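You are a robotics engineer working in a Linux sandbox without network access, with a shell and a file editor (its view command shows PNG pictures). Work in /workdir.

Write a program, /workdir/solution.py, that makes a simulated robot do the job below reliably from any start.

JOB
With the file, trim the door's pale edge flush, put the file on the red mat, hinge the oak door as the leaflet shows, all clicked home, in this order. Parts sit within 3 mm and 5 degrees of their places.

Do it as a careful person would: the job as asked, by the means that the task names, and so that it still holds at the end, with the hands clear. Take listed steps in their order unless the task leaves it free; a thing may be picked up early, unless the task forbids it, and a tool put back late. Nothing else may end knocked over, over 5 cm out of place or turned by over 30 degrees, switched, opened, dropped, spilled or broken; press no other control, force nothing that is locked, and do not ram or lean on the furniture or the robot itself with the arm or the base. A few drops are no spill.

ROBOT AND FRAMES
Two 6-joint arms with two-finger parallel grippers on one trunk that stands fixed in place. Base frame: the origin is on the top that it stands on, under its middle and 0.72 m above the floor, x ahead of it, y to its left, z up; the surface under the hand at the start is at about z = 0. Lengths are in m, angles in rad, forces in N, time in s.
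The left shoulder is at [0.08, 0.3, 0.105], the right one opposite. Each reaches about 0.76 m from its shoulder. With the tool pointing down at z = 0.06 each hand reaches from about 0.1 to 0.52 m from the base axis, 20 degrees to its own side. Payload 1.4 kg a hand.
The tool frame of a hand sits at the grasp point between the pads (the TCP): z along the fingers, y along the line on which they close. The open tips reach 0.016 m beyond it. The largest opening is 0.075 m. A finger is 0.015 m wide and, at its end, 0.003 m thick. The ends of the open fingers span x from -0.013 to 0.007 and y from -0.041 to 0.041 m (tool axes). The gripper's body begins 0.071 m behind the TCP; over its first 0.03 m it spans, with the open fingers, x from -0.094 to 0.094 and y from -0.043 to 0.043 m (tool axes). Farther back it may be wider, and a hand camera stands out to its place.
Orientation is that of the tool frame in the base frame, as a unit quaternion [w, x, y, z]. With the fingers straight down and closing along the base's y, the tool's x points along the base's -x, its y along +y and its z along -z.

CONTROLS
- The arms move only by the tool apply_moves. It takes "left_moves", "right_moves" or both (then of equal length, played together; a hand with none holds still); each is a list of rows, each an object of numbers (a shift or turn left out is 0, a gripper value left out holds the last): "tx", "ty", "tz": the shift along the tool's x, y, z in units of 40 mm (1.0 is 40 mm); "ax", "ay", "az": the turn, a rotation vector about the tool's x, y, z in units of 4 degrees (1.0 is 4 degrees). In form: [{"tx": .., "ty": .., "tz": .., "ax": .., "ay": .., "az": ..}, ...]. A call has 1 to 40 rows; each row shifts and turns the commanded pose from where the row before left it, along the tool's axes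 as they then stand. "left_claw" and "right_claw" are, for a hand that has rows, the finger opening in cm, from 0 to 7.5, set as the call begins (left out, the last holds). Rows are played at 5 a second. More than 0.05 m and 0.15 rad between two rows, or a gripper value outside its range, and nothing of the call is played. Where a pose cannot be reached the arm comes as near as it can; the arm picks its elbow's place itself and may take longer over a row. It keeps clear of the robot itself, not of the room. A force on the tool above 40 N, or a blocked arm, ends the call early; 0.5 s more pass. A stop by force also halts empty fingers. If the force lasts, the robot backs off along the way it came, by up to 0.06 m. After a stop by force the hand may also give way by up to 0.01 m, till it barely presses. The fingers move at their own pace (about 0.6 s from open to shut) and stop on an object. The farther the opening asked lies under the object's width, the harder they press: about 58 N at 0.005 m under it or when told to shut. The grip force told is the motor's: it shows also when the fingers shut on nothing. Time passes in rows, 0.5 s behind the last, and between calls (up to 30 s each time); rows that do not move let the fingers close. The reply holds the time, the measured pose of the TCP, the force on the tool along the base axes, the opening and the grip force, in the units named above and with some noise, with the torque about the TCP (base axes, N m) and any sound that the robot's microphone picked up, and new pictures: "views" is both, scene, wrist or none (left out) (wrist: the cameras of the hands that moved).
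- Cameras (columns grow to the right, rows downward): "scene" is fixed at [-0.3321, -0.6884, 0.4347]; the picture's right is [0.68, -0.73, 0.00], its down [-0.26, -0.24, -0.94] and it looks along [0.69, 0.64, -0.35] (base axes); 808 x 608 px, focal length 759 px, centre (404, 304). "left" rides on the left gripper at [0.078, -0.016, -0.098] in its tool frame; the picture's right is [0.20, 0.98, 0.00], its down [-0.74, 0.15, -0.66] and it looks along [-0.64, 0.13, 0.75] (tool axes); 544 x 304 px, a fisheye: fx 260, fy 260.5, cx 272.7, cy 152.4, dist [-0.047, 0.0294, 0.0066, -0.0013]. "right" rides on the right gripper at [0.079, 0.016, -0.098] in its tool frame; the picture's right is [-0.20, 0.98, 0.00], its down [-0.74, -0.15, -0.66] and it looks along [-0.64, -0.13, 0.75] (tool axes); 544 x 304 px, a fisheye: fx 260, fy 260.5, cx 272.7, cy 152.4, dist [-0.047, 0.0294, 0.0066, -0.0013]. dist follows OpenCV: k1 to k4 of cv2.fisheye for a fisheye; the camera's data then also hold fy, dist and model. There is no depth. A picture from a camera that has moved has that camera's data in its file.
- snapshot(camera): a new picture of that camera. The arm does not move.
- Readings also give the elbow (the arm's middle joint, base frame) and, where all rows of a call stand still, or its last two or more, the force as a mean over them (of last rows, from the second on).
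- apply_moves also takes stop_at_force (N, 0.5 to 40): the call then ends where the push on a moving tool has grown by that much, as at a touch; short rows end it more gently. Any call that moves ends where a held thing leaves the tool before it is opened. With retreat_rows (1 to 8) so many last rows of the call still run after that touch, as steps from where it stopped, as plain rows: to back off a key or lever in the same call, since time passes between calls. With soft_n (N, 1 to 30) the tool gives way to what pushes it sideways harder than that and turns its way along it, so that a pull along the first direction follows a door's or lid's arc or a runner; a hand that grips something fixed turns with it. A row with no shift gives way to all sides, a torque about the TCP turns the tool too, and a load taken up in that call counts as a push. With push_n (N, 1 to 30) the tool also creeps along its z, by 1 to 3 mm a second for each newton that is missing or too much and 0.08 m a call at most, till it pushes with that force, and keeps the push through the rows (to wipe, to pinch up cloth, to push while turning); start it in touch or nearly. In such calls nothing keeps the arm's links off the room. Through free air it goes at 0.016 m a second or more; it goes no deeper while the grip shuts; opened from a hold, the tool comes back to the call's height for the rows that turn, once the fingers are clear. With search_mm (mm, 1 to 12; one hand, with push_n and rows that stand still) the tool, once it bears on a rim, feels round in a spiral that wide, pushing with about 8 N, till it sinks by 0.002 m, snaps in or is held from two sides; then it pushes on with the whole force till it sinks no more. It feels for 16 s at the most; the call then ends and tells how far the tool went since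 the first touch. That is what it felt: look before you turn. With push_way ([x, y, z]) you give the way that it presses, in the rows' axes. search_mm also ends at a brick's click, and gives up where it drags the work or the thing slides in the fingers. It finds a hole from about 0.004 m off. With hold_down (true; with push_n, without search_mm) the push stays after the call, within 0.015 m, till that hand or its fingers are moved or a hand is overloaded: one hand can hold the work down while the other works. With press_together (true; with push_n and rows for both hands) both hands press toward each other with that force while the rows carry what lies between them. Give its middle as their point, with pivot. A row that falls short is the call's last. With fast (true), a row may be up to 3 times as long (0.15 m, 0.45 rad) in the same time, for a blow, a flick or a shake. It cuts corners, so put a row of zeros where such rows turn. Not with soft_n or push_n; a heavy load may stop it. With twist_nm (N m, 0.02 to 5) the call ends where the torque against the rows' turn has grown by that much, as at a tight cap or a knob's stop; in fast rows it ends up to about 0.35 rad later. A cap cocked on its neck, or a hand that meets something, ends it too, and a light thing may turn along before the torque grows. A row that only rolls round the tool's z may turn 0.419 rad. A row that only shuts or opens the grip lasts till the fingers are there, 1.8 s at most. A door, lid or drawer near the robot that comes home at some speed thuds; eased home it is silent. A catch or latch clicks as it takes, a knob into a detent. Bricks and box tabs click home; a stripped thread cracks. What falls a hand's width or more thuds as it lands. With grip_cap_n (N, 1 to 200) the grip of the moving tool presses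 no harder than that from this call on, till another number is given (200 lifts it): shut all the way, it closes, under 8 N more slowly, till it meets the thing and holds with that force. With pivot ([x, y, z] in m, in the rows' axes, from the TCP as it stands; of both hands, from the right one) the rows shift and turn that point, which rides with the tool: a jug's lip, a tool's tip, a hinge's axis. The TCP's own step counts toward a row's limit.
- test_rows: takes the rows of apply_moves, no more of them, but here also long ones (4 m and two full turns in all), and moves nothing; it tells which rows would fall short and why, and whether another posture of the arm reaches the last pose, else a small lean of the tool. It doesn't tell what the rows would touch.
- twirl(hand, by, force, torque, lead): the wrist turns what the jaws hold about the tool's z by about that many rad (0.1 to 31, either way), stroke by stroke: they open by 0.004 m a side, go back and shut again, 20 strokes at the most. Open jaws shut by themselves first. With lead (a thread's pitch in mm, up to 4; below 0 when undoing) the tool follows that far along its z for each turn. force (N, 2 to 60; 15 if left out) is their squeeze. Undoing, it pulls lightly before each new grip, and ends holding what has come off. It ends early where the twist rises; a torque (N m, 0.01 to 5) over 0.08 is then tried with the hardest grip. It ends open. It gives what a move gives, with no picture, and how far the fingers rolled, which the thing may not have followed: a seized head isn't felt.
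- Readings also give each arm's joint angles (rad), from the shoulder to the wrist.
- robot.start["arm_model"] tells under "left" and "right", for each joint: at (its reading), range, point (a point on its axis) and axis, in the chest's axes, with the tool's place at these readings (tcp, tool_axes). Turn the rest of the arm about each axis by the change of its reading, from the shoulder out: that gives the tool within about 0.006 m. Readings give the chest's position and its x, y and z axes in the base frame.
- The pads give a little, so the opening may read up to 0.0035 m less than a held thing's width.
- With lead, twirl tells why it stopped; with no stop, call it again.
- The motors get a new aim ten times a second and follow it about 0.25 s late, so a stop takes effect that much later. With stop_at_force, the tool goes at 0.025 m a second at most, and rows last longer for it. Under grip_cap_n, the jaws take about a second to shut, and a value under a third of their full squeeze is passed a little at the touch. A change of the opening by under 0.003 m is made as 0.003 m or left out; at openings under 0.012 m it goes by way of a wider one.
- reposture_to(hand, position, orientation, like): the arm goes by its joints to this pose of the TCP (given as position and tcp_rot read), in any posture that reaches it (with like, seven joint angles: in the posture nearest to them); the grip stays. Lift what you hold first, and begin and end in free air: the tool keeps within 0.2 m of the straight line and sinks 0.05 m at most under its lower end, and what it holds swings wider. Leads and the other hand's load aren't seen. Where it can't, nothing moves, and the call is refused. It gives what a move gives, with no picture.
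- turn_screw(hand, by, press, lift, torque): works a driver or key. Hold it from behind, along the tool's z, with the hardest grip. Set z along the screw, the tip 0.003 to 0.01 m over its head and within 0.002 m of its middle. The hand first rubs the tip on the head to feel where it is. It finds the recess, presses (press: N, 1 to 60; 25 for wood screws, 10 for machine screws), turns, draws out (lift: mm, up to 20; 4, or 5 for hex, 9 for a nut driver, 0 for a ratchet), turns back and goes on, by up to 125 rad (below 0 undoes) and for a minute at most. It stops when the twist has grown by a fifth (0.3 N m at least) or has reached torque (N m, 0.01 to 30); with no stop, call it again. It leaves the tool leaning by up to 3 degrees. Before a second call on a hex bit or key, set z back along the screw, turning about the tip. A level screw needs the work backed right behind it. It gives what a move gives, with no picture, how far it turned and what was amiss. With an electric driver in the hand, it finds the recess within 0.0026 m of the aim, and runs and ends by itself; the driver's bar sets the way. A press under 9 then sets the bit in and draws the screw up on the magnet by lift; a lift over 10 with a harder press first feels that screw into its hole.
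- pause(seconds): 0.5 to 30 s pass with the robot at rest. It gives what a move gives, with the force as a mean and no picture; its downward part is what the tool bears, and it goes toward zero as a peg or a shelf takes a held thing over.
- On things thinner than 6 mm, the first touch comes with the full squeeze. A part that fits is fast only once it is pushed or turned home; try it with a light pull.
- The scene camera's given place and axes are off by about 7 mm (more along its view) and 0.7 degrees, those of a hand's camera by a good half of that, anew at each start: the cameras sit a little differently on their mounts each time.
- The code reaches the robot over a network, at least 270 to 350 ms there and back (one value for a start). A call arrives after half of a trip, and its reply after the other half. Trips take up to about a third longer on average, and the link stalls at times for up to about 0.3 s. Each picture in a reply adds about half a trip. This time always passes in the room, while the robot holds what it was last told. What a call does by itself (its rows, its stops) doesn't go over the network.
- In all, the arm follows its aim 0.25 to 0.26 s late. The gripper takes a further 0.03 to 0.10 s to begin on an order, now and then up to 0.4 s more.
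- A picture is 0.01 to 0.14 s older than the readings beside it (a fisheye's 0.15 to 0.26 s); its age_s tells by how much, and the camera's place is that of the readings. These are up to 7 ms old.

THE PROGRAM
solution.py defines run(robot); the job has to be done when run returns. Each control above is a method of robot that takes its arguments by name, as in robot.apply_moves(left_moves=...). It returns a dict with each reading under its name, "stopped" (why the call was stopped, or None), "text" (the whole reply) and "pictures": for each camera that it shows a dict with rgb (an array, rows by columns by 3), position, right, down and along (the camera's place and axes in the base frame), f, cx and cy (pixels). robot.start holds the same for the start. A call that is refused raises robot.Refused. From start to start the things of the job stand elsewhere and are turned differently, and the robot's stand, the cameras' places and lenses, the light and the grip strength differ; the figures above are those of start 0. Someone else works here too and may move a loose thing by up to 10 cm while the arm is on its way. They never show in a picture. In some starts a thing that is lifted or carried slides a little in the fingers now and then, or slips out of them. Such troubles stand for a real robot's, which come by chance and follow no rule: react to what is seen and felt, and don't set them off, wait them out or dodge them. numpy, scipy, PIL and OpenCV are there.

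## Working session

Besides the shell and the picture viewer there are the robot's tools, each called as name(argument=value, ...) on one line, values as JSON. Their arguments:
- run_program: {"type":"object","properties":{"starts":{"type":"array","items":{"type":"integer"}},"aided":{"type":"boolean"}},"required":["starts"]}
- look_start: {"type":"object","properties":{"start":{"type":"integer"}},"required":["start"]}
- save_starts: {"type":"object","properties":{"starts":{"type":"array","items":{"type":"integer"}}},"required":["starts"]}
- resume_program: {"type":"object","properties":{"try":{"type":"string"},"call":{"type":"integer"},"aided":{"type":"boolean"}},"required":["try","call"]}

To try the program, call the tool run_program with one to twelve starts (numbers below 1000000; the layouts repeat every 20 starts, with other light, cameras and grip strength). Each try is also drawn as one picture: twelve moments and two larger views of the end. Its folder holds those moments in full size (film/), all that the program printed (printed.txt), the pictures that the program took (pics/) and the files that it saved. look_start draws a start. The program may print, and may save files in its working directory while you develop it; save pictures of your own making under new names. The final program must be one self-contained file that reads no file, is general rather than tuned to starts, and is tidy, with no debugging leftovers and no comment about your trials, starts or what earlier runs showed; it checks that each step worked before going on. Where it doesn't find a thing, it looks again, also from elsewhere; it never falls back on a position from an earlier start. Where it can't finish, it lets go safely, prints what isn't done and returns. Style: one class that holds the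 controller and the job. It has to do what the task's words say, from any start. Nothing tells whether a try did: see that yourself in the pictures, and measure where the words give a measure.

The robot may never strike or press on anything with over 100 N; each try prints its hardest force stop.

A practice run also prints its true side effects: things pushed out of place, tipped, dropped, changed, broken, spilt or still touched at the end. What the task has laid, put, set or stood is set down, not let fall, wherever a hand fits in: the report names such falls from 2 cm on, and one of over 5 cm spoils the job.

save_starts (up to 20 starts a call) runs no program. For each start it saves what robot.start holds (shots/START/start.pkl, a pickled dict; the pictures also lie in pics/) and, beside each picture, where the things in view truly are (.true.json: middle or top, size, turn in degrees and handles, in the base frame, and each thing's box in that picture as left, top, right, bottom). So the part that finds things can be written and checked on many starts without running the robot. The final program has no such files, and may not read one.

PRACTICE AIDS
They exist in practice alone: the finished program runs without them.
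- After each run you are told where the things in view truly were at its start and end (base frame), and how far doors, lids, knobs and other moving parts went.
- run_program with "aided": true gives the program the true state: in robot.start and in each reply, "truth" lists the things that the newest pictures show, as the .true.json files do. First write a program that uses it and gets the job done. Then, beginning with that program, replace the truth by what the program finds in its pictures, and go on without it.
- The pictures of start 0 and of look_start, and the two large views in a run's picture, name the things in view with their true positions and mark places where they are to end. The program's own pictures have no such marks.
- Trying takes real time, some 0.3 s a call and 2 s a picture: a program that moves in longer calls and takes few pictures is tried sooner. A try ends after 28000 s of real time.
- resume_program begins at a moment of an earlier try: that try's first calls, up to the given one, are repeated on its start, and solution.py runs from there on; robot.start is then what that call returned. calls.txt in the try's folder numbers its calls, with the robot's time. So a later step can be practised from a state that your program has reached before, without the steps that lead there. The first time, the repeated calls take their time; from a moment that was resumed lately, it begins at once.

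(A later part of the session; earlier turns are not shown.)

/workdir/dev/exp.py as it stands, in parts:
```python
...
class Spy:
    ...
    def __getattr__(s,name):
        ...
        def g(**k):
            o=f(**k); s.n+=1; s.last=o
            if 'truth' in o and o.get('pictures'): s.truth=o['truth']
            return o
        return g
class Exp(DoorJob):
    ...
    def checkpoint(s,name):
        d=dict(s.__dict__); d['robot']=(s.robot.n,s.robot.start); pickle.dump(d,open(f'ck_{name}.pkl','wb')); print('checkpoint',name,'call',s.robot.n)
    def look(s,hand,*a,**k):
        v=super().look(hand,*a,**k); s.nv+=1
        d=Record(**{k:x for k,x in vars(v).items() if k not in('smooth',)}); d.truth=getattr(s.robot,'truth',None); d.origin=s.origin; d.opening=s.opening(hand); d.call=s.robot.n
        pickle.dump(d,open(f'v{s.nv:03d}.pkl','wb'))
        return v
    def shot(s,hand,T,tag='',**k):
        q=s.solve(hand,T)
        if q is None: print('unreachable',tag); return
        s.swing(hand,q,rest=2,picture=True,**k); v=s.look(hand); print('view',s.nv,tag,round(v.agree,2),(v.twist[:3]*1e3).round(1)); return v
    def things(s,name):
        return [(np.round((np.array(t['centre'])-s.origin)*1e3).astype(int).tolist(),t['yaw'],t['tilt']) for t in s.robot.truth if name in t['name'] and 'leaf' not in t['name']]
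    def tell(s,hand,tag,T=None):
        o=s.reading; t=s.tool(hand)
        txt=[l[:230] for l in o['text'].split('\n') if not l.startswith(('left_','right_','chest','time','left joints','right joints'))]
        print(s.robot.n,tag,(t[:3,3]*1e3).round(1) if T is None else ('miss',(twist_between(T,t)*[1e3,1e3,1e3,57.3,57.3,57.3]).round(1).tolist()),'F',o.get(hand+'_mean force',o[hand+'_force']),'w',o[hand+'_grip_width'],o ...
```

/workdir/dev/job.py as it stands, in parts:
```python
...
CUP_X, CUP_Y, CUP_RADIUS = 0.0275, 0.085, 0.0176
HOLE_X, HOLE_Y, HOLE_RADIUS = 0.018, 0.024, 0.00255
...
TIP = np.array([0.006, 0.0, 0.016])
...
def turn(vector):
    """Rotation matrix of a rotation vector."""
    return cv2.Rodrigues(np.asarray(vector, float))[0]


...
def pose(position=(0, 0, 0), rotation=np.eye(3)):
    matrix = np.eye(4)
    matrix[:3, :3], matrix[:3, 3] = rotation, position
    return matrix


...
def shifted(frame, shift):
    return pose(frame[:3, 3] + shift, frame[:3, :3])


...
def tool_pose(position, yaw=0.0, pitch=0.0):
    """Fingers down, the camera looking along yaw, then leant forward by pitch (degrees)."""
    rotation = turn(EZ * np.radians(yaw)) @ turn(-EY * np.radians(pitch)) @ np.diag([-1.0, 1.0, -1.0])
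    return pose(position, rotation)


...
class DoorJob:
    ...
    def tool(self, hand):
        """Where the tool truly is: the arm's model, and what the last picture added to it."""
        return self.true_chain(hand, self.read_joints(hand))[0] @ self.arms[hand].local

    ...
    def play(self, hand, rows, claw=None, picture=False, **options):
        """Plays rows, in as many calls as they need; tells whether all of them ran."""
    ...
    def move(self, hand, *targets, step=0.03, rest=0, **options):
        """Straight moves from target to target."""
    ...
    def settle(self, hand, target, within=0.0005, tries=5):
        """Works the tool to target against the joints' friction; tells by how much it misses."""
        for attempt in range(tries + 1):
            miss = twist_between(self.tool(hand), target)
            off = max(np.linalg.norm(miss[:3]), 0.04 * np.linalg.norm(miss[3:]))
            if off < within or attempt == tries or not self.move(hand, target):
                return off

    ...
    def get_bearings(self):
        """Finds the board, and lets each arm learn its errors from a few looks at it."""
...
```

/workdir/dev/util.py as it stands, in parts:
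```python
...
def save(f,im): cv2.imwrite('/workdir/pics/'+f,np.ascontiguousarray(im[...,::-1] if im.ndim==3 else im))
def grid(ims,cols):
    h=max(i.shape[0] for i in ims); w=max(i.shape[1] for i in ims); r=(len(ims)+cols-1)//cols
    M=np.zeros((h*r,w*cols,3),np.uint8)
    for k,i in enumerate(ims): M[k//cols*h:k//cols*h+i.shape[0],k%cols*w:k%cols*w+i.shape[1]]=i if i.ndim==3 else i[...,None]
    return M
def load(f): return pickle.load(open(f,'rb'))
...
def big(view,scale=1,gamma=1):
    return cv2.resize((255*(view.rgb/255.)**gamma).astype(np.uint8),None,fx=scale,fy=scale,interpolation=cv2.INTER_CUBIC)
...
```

View /workdir/pics/a.png

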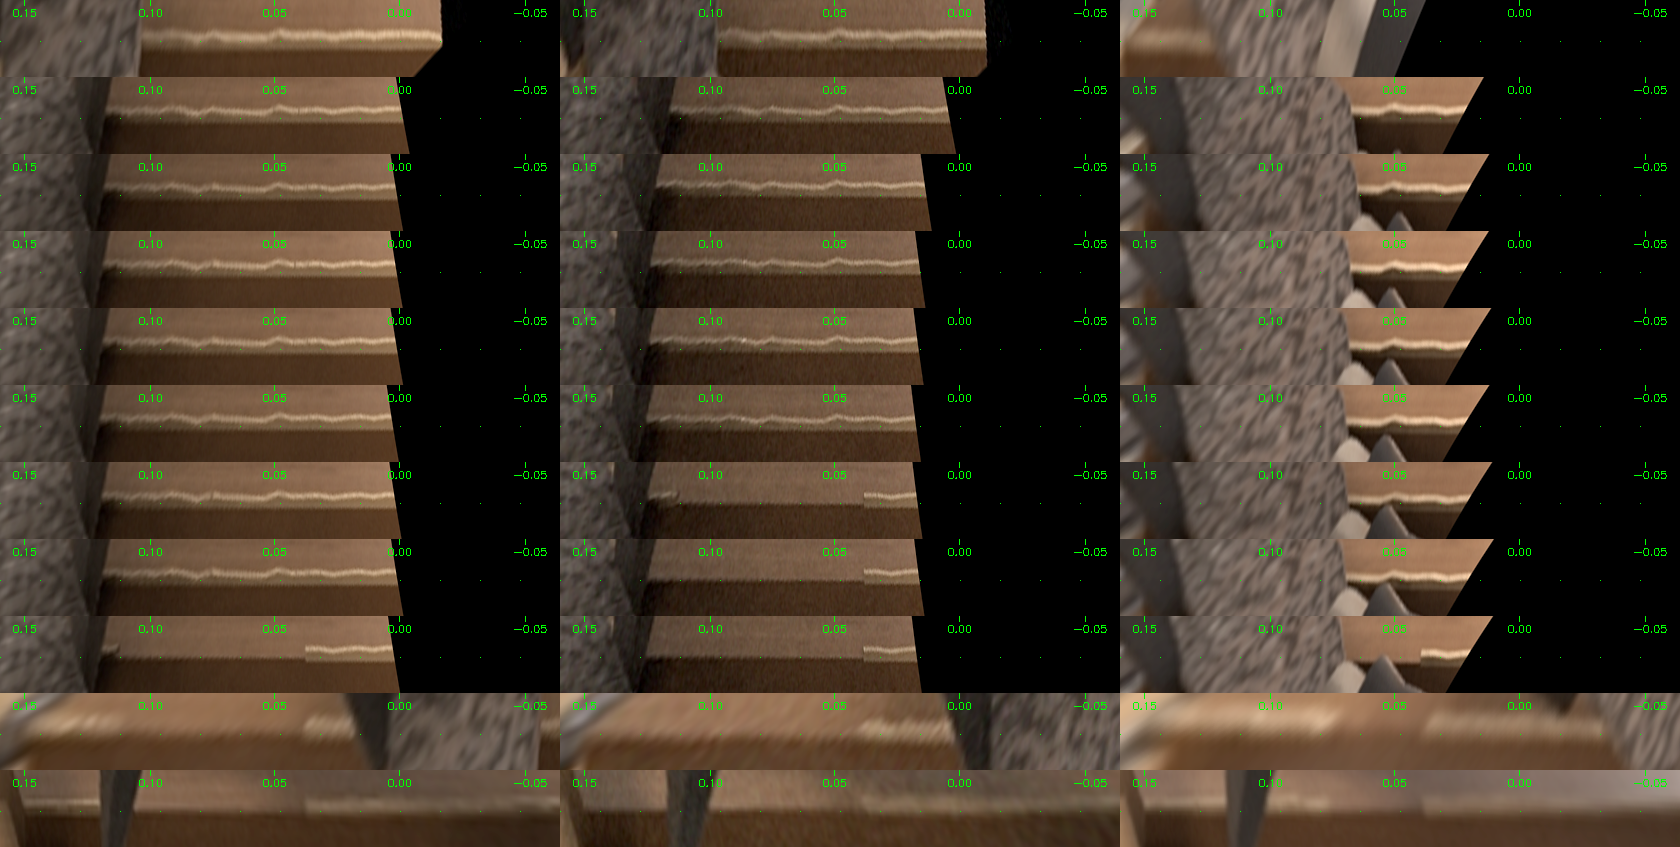

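View /workdir/pics/b.png

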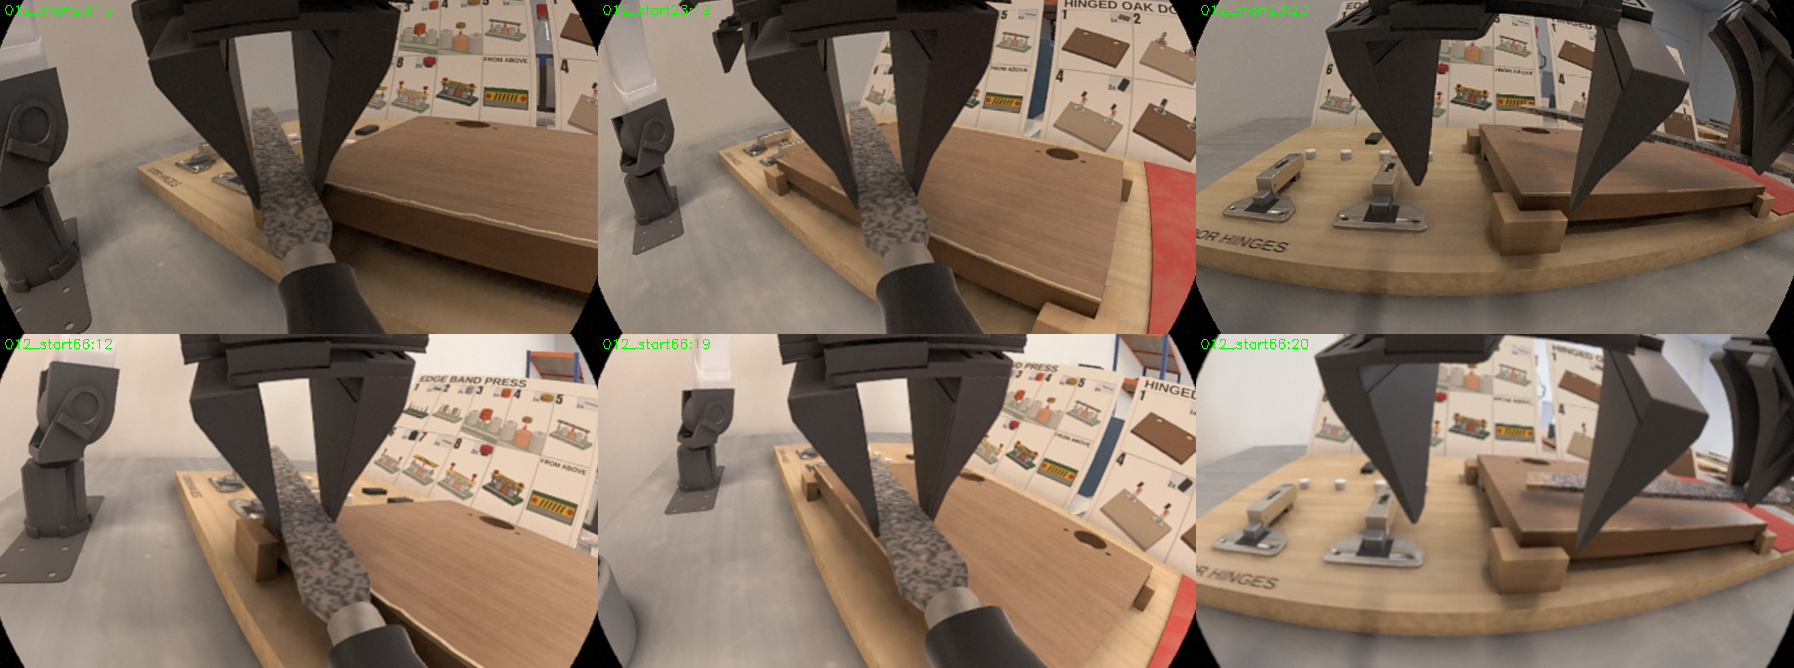

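```bash
cd /workdir
cat >> dev/exp.py <<'E'
    def down(s,h): return (s.tool(h)[:3,:3].T@-EZ).tolist()
    def take(s,h,G,open_,tag):
        s.shot(h,shifted(G,(0,0,.03)),'pre',claw=open_); s.move(h,G,rest=1); s.settle(h,G,.0006,4)
        s.play(h,[{}]*5,claw=0); s.tell(h,tag+' shut',G); T=s.tool(h)
        s.move(h,shifted(G,(0,0,.035)),rest=2,picture=True); s.look(h); return T
    def push(s,h,f,G,name,n=8,**k):
        s.play(h,[{}]*n,push_n=f,push_way=s.down(h),picture=True,**k); s.tell(h,f'push {f} {k}',G); s.look(h); print('   v',s.nv,s.things(name))
E
cat > solution.py <<'E'
import sys; sys.path.insert(0,'/workdir/dev')
from exp import *
def run(robot):
    j=Exp(robot); j.get_bearings(); j.checkpoint('cal')
    h='left'; pitch={26:0,46:25}[j.num]; opt={26:{},46:dict(search_mm=4)}[j.num]
    def do(name,src,dst,grip,open_,high,forces):
        G=tool_pose(np.add(src,grip),0,pitch)@pose(-TIP)
        T=j.take(h,G,open_,name); print(j.things(name))
        D=shifted(T,np.subtract(dst,src))
        j.move(h,shifted(T,(0,0,.07)),shifted(D,(0,0,.04)),shifted(D,(0,0,high+.004)),rest=2,picture=True); j.look(h)
        j.settle(h,shifted(D,(0,0,high+.002)),.0005,5); j.tell(h,'over',D); j.play(h,[{}],picture=True); j.look(h); print('   v',j.nv,j.things(name))
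        j.push(h,forces[0],D,name,12,**opt)
        for f in forces[1:]: j.push(h,f,D,name)
        j.move(h,shifted(j.tool(h),(0,0,.002))); j.play(h,[{}]*3,claw=open_); j.move(h,shifted(D,(0,0,.03)),rest=2,picture=True); j.look(h); print('   end v',j.nv,j.things(name))
        j.checkpoint(name); j.move(h,shifted(D,(0,0,.06)))
    do('hinge',(-.12,.235,.018),(CUP_X,CUP_Y,.05),(.014,0,.01),.035,.011,(3,6,10,15,22))
    do('pin',(0,.21,.018),(HOLE_X,CUP_Y+HOLE_Y,.0515),(-.004,0,.002),.03,.012,(3,6,10,15,22))
    do('cover',(.075,.235,.018),(CUP_X+.04,CUP_Y,.072),(-.004,0,.002),.035,.006,(3,6,10,15,22))
E
```

```text
(no output)
```

run_program(starts=[26,46], aided=true)

```text
start 26: the program ran to its end; ended at 149 s after 77 calls; force stops 2, the hardest at 40 N; side effects: none; picture: runs/013_start26/film.png
truly, at the start (base frame, m): file middle [0.369, -0.275, 0.028], turned 30.0 degrees; small oak door middle [0.319, 0.03, 0.041], turned -90.0 degrees; red mat top [0.369, -0.275, 0.021], turned -90.0 degrees; cup hinge middle [0.275, 0.265, 0.023], turned -90.0 degrees; cup hinge middle [0.275, 0.365, 0.023], turned -90.0 degrees; expanding pin middle [0.369, 0.24, 0.017], turned -90.0 degrees; expanding pin middle [0.369, 0.285, 0.017], turned -90.0 degrees; arm cover middle [0.444, 0.265, 0.019], turned -90.0 degrees; expanding pin middle [0.369, 0.33, 0.017], turned -90.0 degrees; expanding pin middle [0.369, 0.375, 0.017], turned -90.0 degrees; arm cover middle [0.444, 0.315, 0.019], turned -90.0 degrees; press leaflet middle [0.644, 0.255, 0.133], turned -90.0 degrees; hinge leaflet middle [0.644, -0.195, 0.133], turned -90.0 degrees; door job board middle [0.369, 0.03, 0.021], turned -90.0 degrees
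truly, at the end (base frame, m): file middle [0.369, -0.275, 0.028], turned 30.0 degrees; small oak door middle [0.319, 0.029, 0.041], turned -90.0 degrees; red mat top [0.369, -0.275, 0.021], turned -90.0 degrees; cup hinge middle [0.427, 0.111, 0.053], turned -174.0 degrees; cup hinge middle [0.275, 0.365, 0.023], turned -90.0 degrees; expanding pin middle [0.357, 0.338, 0.025], turned 19.0 degrees; expanding pin middle [0.369, 0.285, 0.017], turned -90.0 degrees; arm cover middle [0.443, 0.265, 0.019], turned -90.0 degrees; expanding pin middle [0.369, 0.33, 0.017], turned -90.0 degrees; expanding pin middle [0.369, 0.375, 0.017], turned -90.0 degrees; arm cover middle [0.444, 0.315, 0.019], turned -90.0 degrees; door job board middle [0.369, 0.03, 0.021], turned -90.0 degrees; press leaflet middle [0.644, 0.255, 0.133], turned -90.0 degrees; hinge leaflet middle [0.644, -0.195, 0.133], turned -90.0 degrees; white spirit bottle middle [0.81, 0.01, 0.122], turned 70.0 degrees; lid middle [0.81, 0.01, 0.236], turned 70.0 degrees
r: 1, the hardest at 40 N
   v 24 [([-1, 211, 17], -52.0, 0), ([0, 255, 17], -90.0, 0), ([0, 300, 17], -90.0, 0), ([0, 345, 17], -90.0, 0)]
48 push 10 {} ('miss', [1.3, -0.3, -15.1, -0.6, -1.5, 0.1]) F [1.7, -0.13, 9.2] w 0.023 0.0  stops so far: 1, the hardest at 40 N
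   v 25 [([-1, 211, 17], -52.0, 0), ([0, 255, 17], -90.0, 0), ([0, 300, 17], -90.0, 0), ([0, 345, 17], -90.0, 0)]
49 push 15 {} ('miss', [0.7, -0.5, -15.6, -1.1, -2.3, 0.1]) F [0.68, 0.44, 12.2] w 0.023 0.1  stops so far: 1, the hardest at 40 N
   v 26 [([-1, 211, 17], -52.0, 0), ([0, 255, 17], -90.0, 0), ([0, 300, 17], -90.0, 0), ([0, 345, 17], -90.0, 0)]
50 push 22 {} ('miss', [0.6, -0.3, -15.8, -1.4, -3.1, 0.1]) F [0.3, 1.12, 18.92] w 0.023 0.2  stops so far: 1, the hardest at 40 N
   v 27 [([-1, 211, 17], -52.0, 0), ([0, 255, 17], -90.0, 0), ([0, 300, 17], -90.0, 0), ([0, 345, 17], -90.0, 0)]
   end v 28 [([-1, 211, 17], -52.0, 0), ([0, 255, 17], -90.0, 0), ([0, 300, 17], -90.0, 0), ([0, 345, 17], -90.0, 0)]
checkpoint pin call 53
view 29 pre 0.96 [ 0.6 -1.3  0.7]
61 cover shut ('miss', [5.8, -10.6, 5.9, -2.4, -1.8, 1.1]) F [2.42, -8.27, 14.14] w 0.0134 51.3  stops so far: 1, the hardest at 40 N
[([74, 236, 20], -90.0, 5), ([75, 285, 19], -90.0, 0)]
68 over ('miss', [-1.4, 0.3, 5.2, 0.5, 0.4, -0.2]) F [-0.5, 0.9, -0.9] w 0.0133 50.8  stops so far: 1, the hardest at 40 N
   v 32 [([74, 235, 19], -90.0, 0), ([75, 285, 19], -90.0, 0)]
70 push 3 {} ('miss', [-0.5, 0.3, -29.7, 0.9, 0.5, -0.5]) F [2.15, -0.92, 0.42] w 0.0133 50.5  stops so far: 1, the hardest at 40 N
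   v 33 [([74, 235, 19], -90.0, 0), ([75, 285, 19], -90.0, 0)]
71 push 6 {} ('miss', [-1.3, 0.2, -33.1, 0.7, 0.1, -0.5]) F [2.53, -0.85, 3.21] w 0.0133 50.7  stops so far: 1, the hardest at 40 N
   v 34 [([74, 235, 19], -90.0, 0), ([75, 285, 19], -90.0, 0)]
72 push 10 {} ('miss', [-1.4, 0.4, -36.2, 0.4, -0.4, -0.5]) F [2.8, -0.73, 6.53] w 0.0133 51.2  stops so far: 1, the hardest at 40 N
   v 35 [([74, 235, 19], -90.0, 0), ([75, 285, 19], -90.0, 0)]
73 push 15 {} ('miss', [-1.1, 0.3, -36.5, -0.3, -1.4, -0.3]) F [2.63, -0.22, 10.98] w 0.0133 50.7  stops so far: 1, the hardest at 40 N
   v 36 [([74, 235, 19], -90.0, 0), ([75, 285, 19], -90.0, 0)]
74 push 22 {} ('miss', [13.6, -5.7, -57.3, -1.5, -5.3, -0.0]) F [2.49, 0.17, 12.33] w 0.0134 50.9  stops so far: 1, the hardest at 40 N
   v 37 [([74, 235, 19], -90.0, 0), ([75, 285, 19], -90.0, 0)]
   end v 38 [([74, 235, 19], -90.0, 0), ([75, 285, 19], -90.0, 0)]
checkpoint cover call 77

start 46: the program ran to its end; ended at 196 s after 83 calls; force stops 0; side effects: none; picture: runs/013_start46/film.png
truly, at the start (base frame, m): file middle [0.369, -0.275, 0.028], turned 30.0 degrees; small oak door middle [0.319, 0.03, 0.041], turned -90.0 degrees; red mat top [0.369, -0.275, 0.021], turned -90.0 degrees; cup hinge middle [0.275, 0.265, 0.023], turned -90.0 degrees; cup hinge middle [0.275, 0.365, 0.023], turned -90.0 degrees; expanding pin middle [0.369, 0.24, 0.017], turned -90.0 degrees; expanding pin middle [0.369, 0.285, 0.017], turned -90.0 degrees; arm cover middle [0.444, 0.265, 0.019], turned -90.0 degrees; expanding pin middle [0.369, 0.33, 0.017], turned -90.0 degrees; expanding pin middle [0.369, 0.375, 0.017], turned -90.0 degrees; arm cover middle [0.444, 0.315, 0.019], turned -90.0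 degrees; press leaflet middle [0.644, 0.255, 0.133], turned -90.0 degrees; hinge leaflet middle [0.644, -0.195, 0.133], turned -90.0 degrees; door job board middle [0.369, 0.03, 0.021], turned -90.0 degrees
truly, at the end (base frame, m): file middle [0.369, -0.275, 0.028], turned 30.0 degrees; small oak door middle [0.319, 0.03, 0.041], turned -90.0 degrees; red mat top [0.369, -0.275, 0.021], turned -90.0 degrees; cup hinge middle [0.386, 0.144, 0.062], turned -66.0 degrees; cup hinge middle [0.275, 0.365, 0.023], turned -90.0 degrees; expanding pin middle [0.549, 0.343, 0.021], turned -2.0 degrees; expanding pin middle [0.369, 0.285, 0.017], turned -90.0 degrees; arm cover middle [0.464, 0.104, 0.025], turned -89.0 degrees; expanding pin middle [0.369, 0.33, 0.017], turned -90.0 degrees; expanding pin middle [0.369, 0.375, 0.017], turned -90.0 degrees; arm cover middle [0.444, 0.315, 0.019], turned -90.0 degrees; door job board middle [0.369, 0.03, 0.021], turned -90.0 degrees; press leaflet middle [0.644, 0.255, 0.133], turned -90.0 degrees; hinge leaflet middle [0.644, -0.195, 0.133], turned -90.0 degrees; white spirit bottle middle [0.81, 0.01, 0.122], turned 70.0 degrees; lid middle [0.81, 0.01, 0.236], turned 70.0 degrees
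.0, 0.4]) F [-0.33, -0.02, 3.68] w 0.0109 51.2  the left tool went since the first touch: [-0.0006, 0.0001, -0.0002]
   v 23 [([20, 108, 61], -90.0, 4), ([0, 255, 17], -90.0, 0), ([0, 300, 17], -90.0, 0), ([0, 345, 17], -90.0, 0)]
52 push 6 {} ('miss', [1.0, -0.3, 9.9, -2.8, -2.0, 0.1]) F [-1.8, 0.08, 5.9] w 0.0109 51.4 
   v 24 [([20, 108, 61], -90.0, 4), ([0, 255, 17], -90.0, 0), ([0, 300, 17], -90.0, 0), ([0, 345, 17], -90.0, 0)]
53 push 10 {} ('miss', [1.3, -0.2, 9.8, -2.8, -2.0, 0.2]) F [-2.52, 0.49, 9.75] w 0.0109 50.9 
   v 25 [([20, 108, 61], -90.0, 4), ([0, 255, 17], -90.0, 0), ([0, 300, 17], -90.0, 0), ([0, 345, 17], -90.0, 0)]
54 push 15 {} ('miss', [1.1, -0.2, 9.7, -3.0, -2.5, -0.1]) F [-4.24, 0.71, 14.19] w 0.0109 50.9 
   v 26 [([21, 108, 61], -90.0, 4), ([0, 255, 17], -90.0, 0), ([0, 300, 17], -90.0, 0), ([0, 345, 17], -90.0, 0)]
55 push 22 {} ('miss', [0.5, -0.1, 9.3, -3.5, -3.7, -0.2]) F [-6.61, 1.88, 19.32] w 0.0109 50.9 
   v 27 [([21, 108, 61], -90.0, 5), ([0, 255, 17], -90.0, 0), ([0, 300, 17], -90.0, 0), ([0, 345, 17], -90.0, 0)]
   end v 28 [([21, 108, 61], -90.0, 0), ([0, 255, 17], -90.0, 0), ([0, 300, 17], -90.0, 0), ([0, 345, 17], -90.0, 0)]
checkpoint pin call 58
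view 29 pre 0.8 [ 0.4 -0.5  0.2]
66 cover shut ('miss', [0.7, -0.9, -0.7, 0.1, -0.1, -0.1]) F [-1.11, -0.03, 1.3] w 0.0158 51.0 
[([71, 236, 45], -90.0, 3), ([75, 285, 19], -90.0, 0)]
73 over ('miss', [0.6, -0.7, 6.5, -0.1, 0.1, -0.1]) F [1.7, -0.8, -0.3] w 0.0158 50.9 
   v 32 [([69, 84, 79], -90.0, 2), ([75, 285, 19], -90.0, 0)]
75 push 3 {'search_mm': 4} ('miss', [3.7, -2.4, -0.6, -2.0, -5.4, 0.8]) F [0.31, 0.41, 3.42] w 0.0158 51.4  the left tool went since the first touch: [-0.0001, 0.0, 0.0007]
   v 33 [([75, 83, 74], -90.0, 6), ([75, 285, 19], -90.0, 0)]
76 push 6 {} ('miss', [3.7, -2.3, 0.9, -2.1, -5.6, 0.8]) F [1.81, -0.16, 5.45] w 0.0158 51.0 
   v 34 [([75, 83, 74], -90.0, 7), ([75, 285, 19], -90.0, 0)]
77 push 10 {} ('miss', [3.9, -3.1, 0.2, -2.3, -6.5, 0.6]) F [0.76, 0.38, 8.66] w 0.0158 51.3 
   v 35 [([75, 83, 74], -90.0, 7), ([75, 285, 19], -90.0, 0)]
78 push 15 {} ('miss', [13.0, -6.7, -15.6, -3.3, -9.3, 0.6]) F [1.2, 0.61, 7.79] w 0.0158 51.3 
   v 36 [([84, 80, 59], -90.0, 10), ([75, 285, 19], -90.0, 0)]
79 push 22 {} ('miss', [20.1, -9.7, -48.3, -4.4, -12.2, 1.0]) F [2.09, 0.79, 8.26] w 0.0158 51.4 
   v 37 [([93, 75, 27], -90.0, 13), ([75, 285, 19], -90.0, 0)]
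   end v 38 [([95, 74, 25], -89.0, 0), ([75, 285, 19], -90.0, 0)]
checkpoint cover call 82
```

```bash
cd /workdir; for s in 26 46; do cut -c1-260 runs/013_start$s/printed.txt | sed 's/, (\[0, 255.*//; s/, (\[-94, 335.*//' | head -24; echo; done; cd dev; python3 - <<'E'
from util import *
ims=[]
for s,ns in ((26,(9,10,12,13,17,18,19,20)),(46,(9,10,12,13,15,17,18,22))):
    for n in ns:
        im=big(load(f'../runs/013_start{s}/v{n:03d}.pkl'),2,.8)[2*20:2*210,2*160:2*384][::-1,::-1].copy(); cv2.putText(im,f'{s}:{n}',(4,14),0,.5,(0,255,0)); ims.append(im)
save('a.png',grid(ims,4))
E
```

```text
checkpoint cal call 11
view 9 pre 0.86 [0.4 0.1 0.5]
14 hinge shut ('miss', [-0.3, -0.5, -0.3, 0.2, 0.2, -0.1]) F [-0.41, 0.34, 1.04] w 0.0155 51.1 
[([-96, 236, 51], -90.0, 1)
21 over ('miss', [-0.1, -0.3, 12.3, 0.1, 0.0, -0.1]) F [-0.4, -0.1, 0.4] w 0.0155 51.1 
   v 12 [([54, 85, 66], -91.0, 2)
23 push 3 {} ('miss', [-0.3, -0.3, 2.6, 0.2, 0.1, -0.2]) F [1.57, -0.53, 2.1] w 0.0155 50.9 
   v 13 [([53, 85, 57], -91.0, 2)
24 push 6 {} ('miss', [-1.2, -0.4, 2.5, -0.0, 0.0, -0.2]) F [2.42, -0.31, 4.75] w 0.0155 50.6 
   v 14 [([53, 85, 57], -91.0, 2)
25 push 10 {} ('miss', [-0.4, -0.2, 0.5, -0.4, -0.6, -0.1]) F [2.85, -0.41, 7.35] w 0.0155 51.0 
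   v 15 [([53, 85, 56], -91.0, 0)
26 push 15 {} ('miss', [-0.8, -0.1, 0.5, -0.8, -1.4, -0.1]) F [2.51, -0.57, 11.85] w 0.0155 51.1 
   v 16 [([53, 85, 55], -91.0, 0)
27 push 22 {} ('miss', [-0.8, 0.4, -0.8, -1.4, -2.7, -0.0]) F [1.98, -0.06, 17.08] w 0.0155 51.3 
   v 17 [([53, 85, 55], -91.0, 0)
   end v 18 [([53, 85, 55], -90.0, 3)
checkpoint hinge call 30
view 19 pre 0.95 [ 0.6 -1.9  0.2]
37 pin shut ('miss', [1.4, -10.4, 13.7, -3.3, -1.1, 0.7]) F [0.93, -6.14, 28.04] w 0.023 0.1 stopped in row 1 (left hand): the force on the tool passed its limit at 40 N (the readings are from after the stop); the commanded pose is now the measured one stops s
[([-1, 211, 17], -53.0, 2)
44 over ('miss', [0.1, -0.1, 14.5, -0.0, -0.1, 0.1]) F [1.0, -1.4, -0.5] w 0.023 0.1  stops so far: 1, the hardest at 40 N
   v 22 [([-1, 211, 17], -53.0, 2)
46 push 3 {} ('miss', [1.7, -1.0, -15.2, -0.2, -0.7, 0.1]) F [1.09, -0.22, 1.34] w 0.023 0.1  stops so far: 1, the hardest at 40 N

checkpoint cal call 11
view 9 pre 0.88 [-0.2  0.1  0.4]
18 hinge shut ('miss', [-0.4, -0.2, -0.9, 0.0, 0.0, 0.3]) F [-0.16, 0.28, -0.23] w 0.0155 51.0 
[([-95, 235, 57], -90.0, 1)
25 over ('miss', [-0.4, 0.0, 12.0, -0.1, 0.1, -0.1]) F [-0.7, 0.5, -1.3] w 0.0155 51.3 
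   v 12 [([53, 85, 67], -90.0, 0)
27 push 3 {'search_mm': 4} ('miss', [-2.1, -0.8, 1.4, 0.0, -2.8, 0.4]) F [0.01, 0.34, 2.87] w 0.0155 51.2 stopped in row 12 (left hand): it sank and bears again, or is held from two sides; the commanded pose is now the measured one the left tool went since the
   v 13 [([52, 85, 58], -89.0, 3)
28 push 6 {} ('miss', [-1.5, -0.8, 1.0, -0.1, -3.2, 0.4]) F [0.17, -0.2, 4.41] w 0.0155 51.4 
   v 14 [([52, 85, 58], -89.0, 3)
29 push 10 {} ('miss', [-1.6, -0.6, 0.7, -0.3, -3.6, 0.5]) F [-0.86, -0.09, 7.99] w 0.0155 50.4 
   v 15 [([52, 85, 58], -90.0, 3)
30 push 15 {} ('miss', [-0.8, -1.1, -1.2, -0.6, -4.6, 0.4]) F [-2.27, 0.87, 11.84] w 0.0155 50.8 
   v 16 [([53, 85, 56], -90.0, 0)
31 push 22 {} ('miss', [-0.1, -0.5, -2.1, -0.7, -5.8, 0.3]) F [-5.87, 2.1, 18.14] w 0.0155 50.9 
   v 17 [([53, 85, 55], -90.0, 0)
   end v 18 [([51, 94, 56], -70.0, 0)
checkpoint hinge call 34
view 19 pre 0.74 [ 0.7 -0.6 -0. ]
42 pin shut ('miss', [0.3, 0.2, -0.5, -0.1, 0.1, 0.3]) F [-0.36, -0.29, 0.98] w 0.0115 51.2 
[([-2, 211, 47], -90.0, 3)
49 over ('miss', [0.3, 0.2, 13.6, 0.2, 0.1, -0.1]) F [0.0, 0.1, 1.2] w 0.0112 50.8 
   v 22 [([19, 110, 64], -90.0, 1)
51 push 3 {'search_mm': 4} ('miss', [1.4, 1.2, 9.8, -2.6, -2.0, 0.4]) F [-0.33, -0.02, 3.68] w 0.0109 51.2  the left tool went since the first touch: [-0.0006, 0.0001, -0.0002]
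```

View /workdir/pics/a.png

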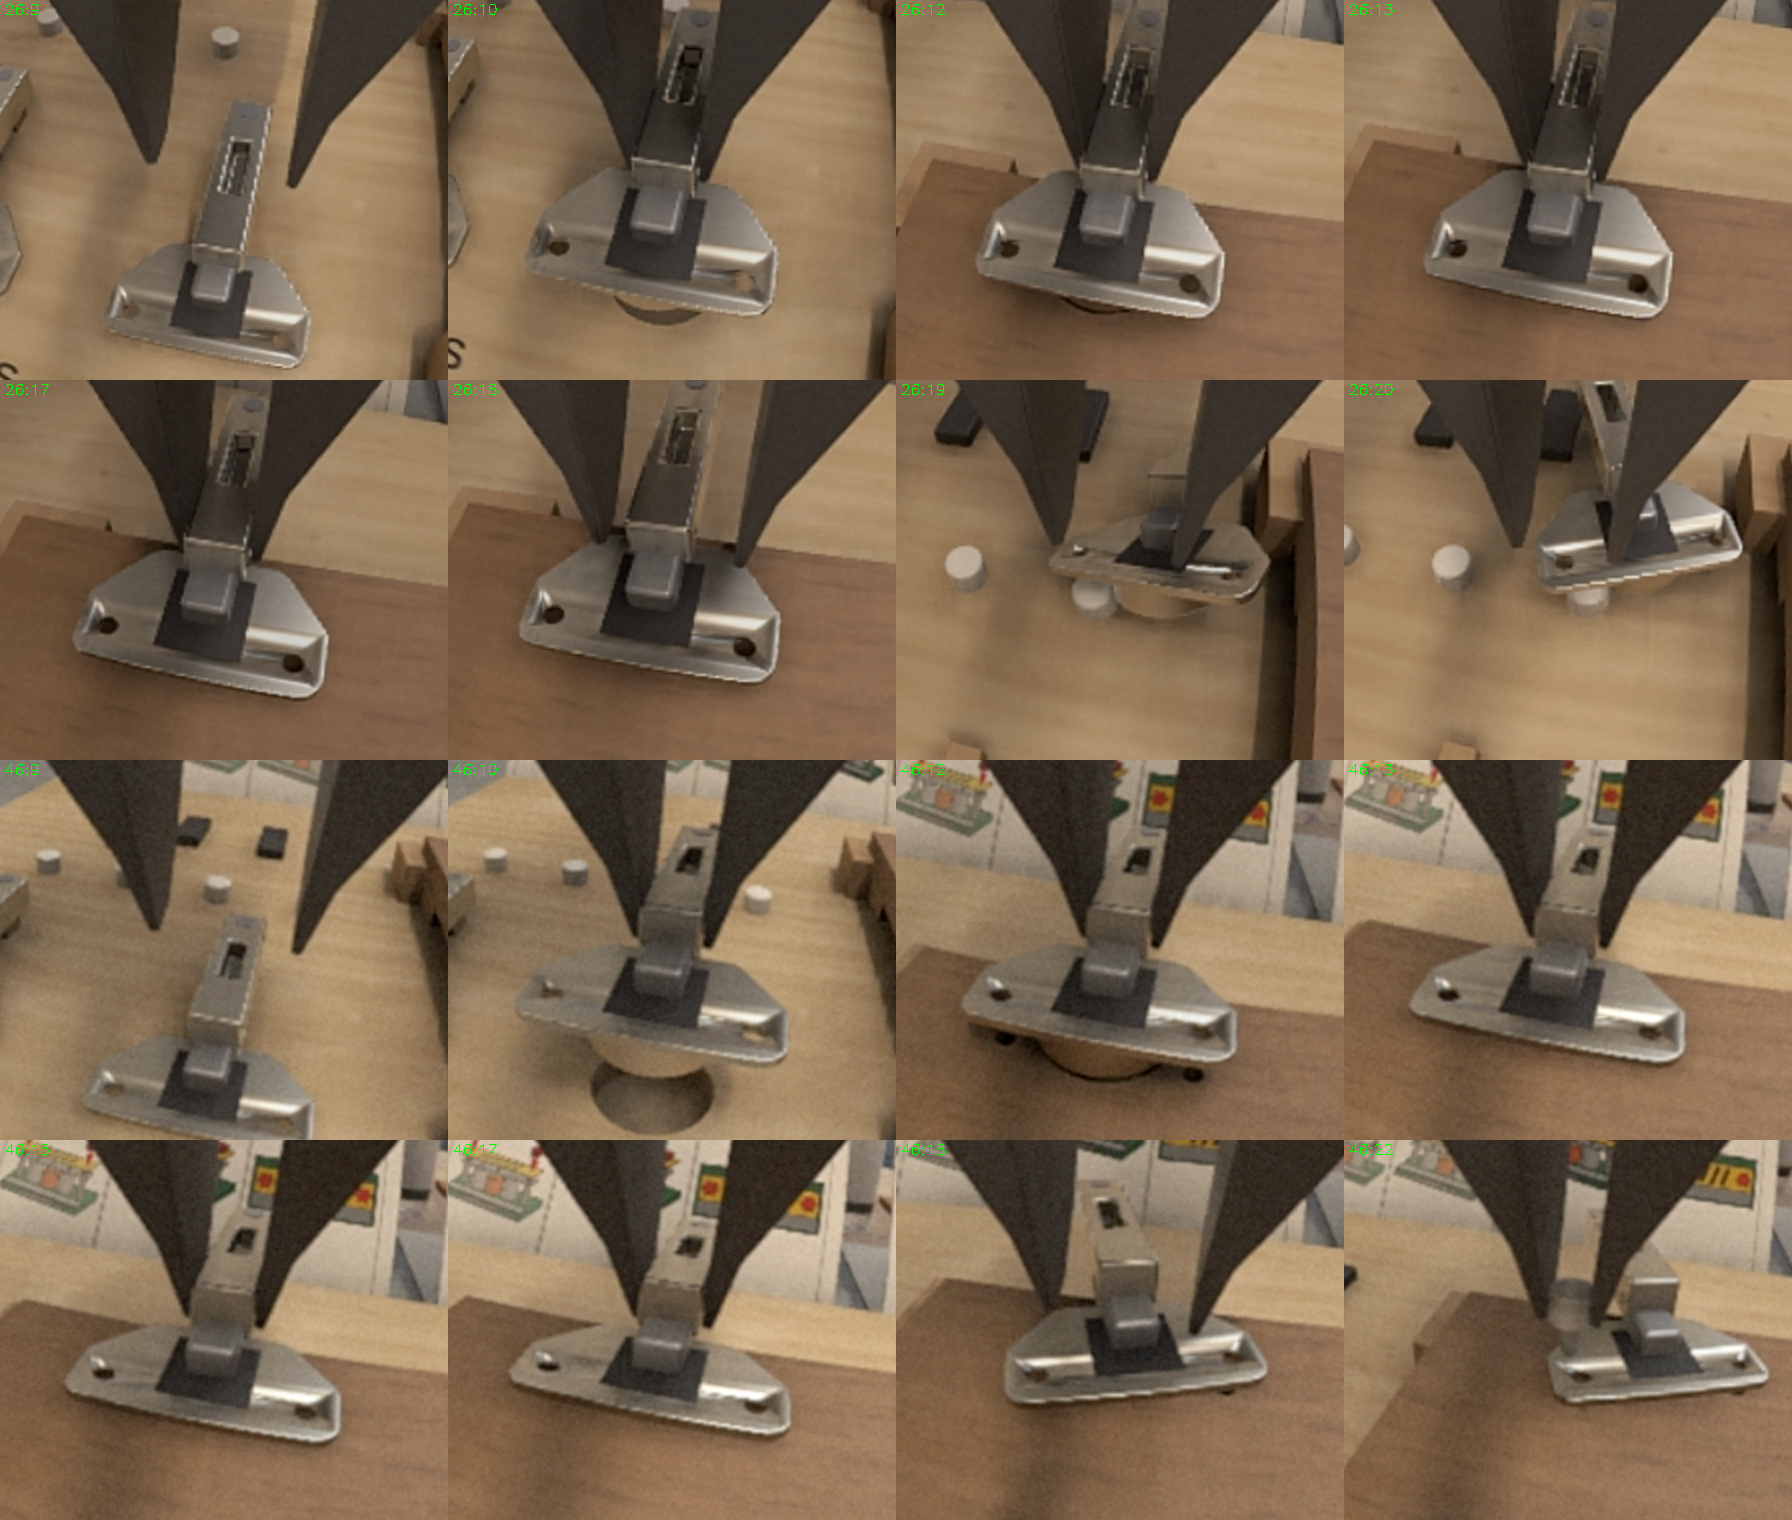

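```bash
cd /workdir; sed -n 22,34p runs/013_start26/calls.txt | cut -c1-300; grep -i -c 'click\|sound' runs/013_start*/printed.txt; cd dev; python3 - <<'E'
from util import *
for s in (26,46):
  for n in range(12,20):
    v=load(f'../runs/013_start{s}/v{n:03d}.pkl'); print(s,n,v.call,(v.tool[:3,3]*1e3).round(1),round(v.agree,2),v.opening)
E
ls ../runs/013_start26/pics | head -5; cat ../runs/013_start26/pics/*27_left.json | head -c 1500
```

```text
22 53.2 s apply_moves
23 56.6 s apply_moves
24 59.3 s apply_moves
25 61.9 s apply_moves
26 64.5 s apply_moves
27 67.2 s apply_moves
28 68.4 s apply_moves
29 70.1 s apply_moves
30 71.7 s apply_moves
31 74.5 s apply_moves
32 75.9 s apply_moves
33 77.0 s apply_moves
34 78.0 s apply_moves
runs/013_start26/printed.txt:0
runs/013_start46/printed.txt:0
26 12 22 [47.2 84.2 87.7] 0.76 0.0155
26 13 23 [46.5 84.4 78.5] 0.81 0.0155
26 14 24 [46.2 84.5 78.5] 0.8 0.0155
26 15 25 [46.6 84.5 76.9] 0.79 0.0155
26 16 26 [46.5 84.5 76.6] 0.8 0.0155
26 17 27 [46.3 84.7 76.2] 0.79 0.0155
26 18 30 [47.  83.3 69.5] 0.79 0.0346
26 19 31 [  4.5 203.6  64.9] 0.95 0.0295
46 12 26 [39.3 84.7 87.9] 0.78 0.0155
46 13 27 [38.5 84.  77.4] 0.74 0.0155
46 14 28 [38.2 84.1 77.7] 0.73 0.0155
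46 15 29 [38.2 84.2 77.4] 0.74 0.0155
46 16 30 [39.2 84.1 75.3] 0.76 0.0155
46 17 31 [39.6 84.1 75. ] 0.77 0.0155
46 18 34 [31.8 88.5 72.5] 0.76 0.0357
46 19 36 [ -2.  208.4  71.9] 0.74 0.0304
000_left.json
000_left.png
000_right.json
000_right.png
000_scene.jsoncat: '../runs/013_start26/pics/*27_left.json': No such file or directory
```

```bash
cd /workdir
python3 - <<'E'
s=open('dev/exp.py').read()
s=s.replace("""o=f(**k); s.n+=1; s.last=o
""","""o=f(**k); s.n+=1; s.last=o
            with open('log.pkl','ab') as F: pickle.dump((s.n,name,k,{a:b for a,b in o.items() if a!='pictures'}),F)
""")
s=s.replace("""txt=[l[:230] for l in o['text'].split('\\n') if not l.startswith(('left_','right_','chest','time','left joints','right joints'))]""",
"""txt=[l[:160] for l in o['text'].split('\\n') if not l.startswith(('left_','right_','chest','time','left joints','right joints','stops so far','stopped in')) or 'click' in l]""")
s=s.replace("o['stopped'] or ''","(o['stopped'] or '')[:100]").replace("print('   v',s.nv,s.things(name))","print('   v',s.nv,s.near(name))")
s+='''    def near(s,name):
        t=s.tool('left')[:3,3]*1e3; L=s.things(name)
        return min(L,key=lambda a:np.linalg.norm(np.array(a[0])-t)) if L else None
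'''
open('dev/exp.py','w').write(s)
open('dev/util.py','a').write('''def calls(d):
    out=[]
    with open(d+'/log.pkl','rb') as F:
        while True:
            try: out.append(pickle.load(F))
            except EOFError: return out
''')
E
cat > solution.py <<'E'
import sys; sys.path.insert(0,'/workdir/dev')
from exp import *
def run(robot):
    j=Exp(robot); j.get_bearings(); j.checkpoint('cal')
    h='left'; pitch={26:0,46:25}[j.num]; opt={26:{},46:dict(search_mm=4)}[j.num]
    def do(name,src,dst,grip,open_,high,forces):
        G=tool_pose(np.add(src,grip),0,pitch)@pose(-TIP)
        T=j.take(h,G,open_,name); print(j.near(name))
        D=shifted(T,np.subtract(dst,src))
        j.move(h,shifted(T,(0,0,.07)),shifted(D,(0,0,.04)),shifted(D,(0,0,high+.004)),rest=2,picture=True); j.look(h)
        j.settle(h,shifted(D,(0,0,high+.002)),.0005,5); j.tell(h,'over',D); j.play(h,[{}],picture=True); j.look(h); print('   v',j.nv,j.near(name))
        j.push(h,forces[0],D,name,12,**(opt if name!='hinge' else {}))
        for f in forces[1:]:
            j.push(h,f,D,name,15)
            if 'click' in j.reading['text']: print(j.reading['text'][-400:]); break
        for k in range(2): j.play(h,[{}]*12,push_n=1,push_way=j.down(h)); j.tell(h,'ease',D)
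        j.play(h,[{}]*3,claw=open_); j.tell(h,'open',D); j.move(h,shifted(j.tool(h),(0,0,.03)),rest=2,picture=True); j.tell(h,'up',D); j.look(h); print('   end v',j.nv,j.near(name))
        j.checkpoint(name); j.move(h,shifted(D,(0,0,.06)))
    do('hinge',(-.12,.235,.018),(CUP_X,CUP_Y,.05),(.011,0,.01),.03,.011,(3,15,30) if j.num==26 else (3,10))
    do('pin',(0,.21,.018),(HOLE_X,CUP_Y+HOLE_Y,.0515),(-.004,0,.002),.022,.012,(3,6,10,15,22,30))
    do('cover',(.075,.235,.018),(CUP_X+.04,CUP_Y,.072),(-.004,0,.002),.035,.006,(3,6,10,15,22))
E
```

```text
(no output)
```

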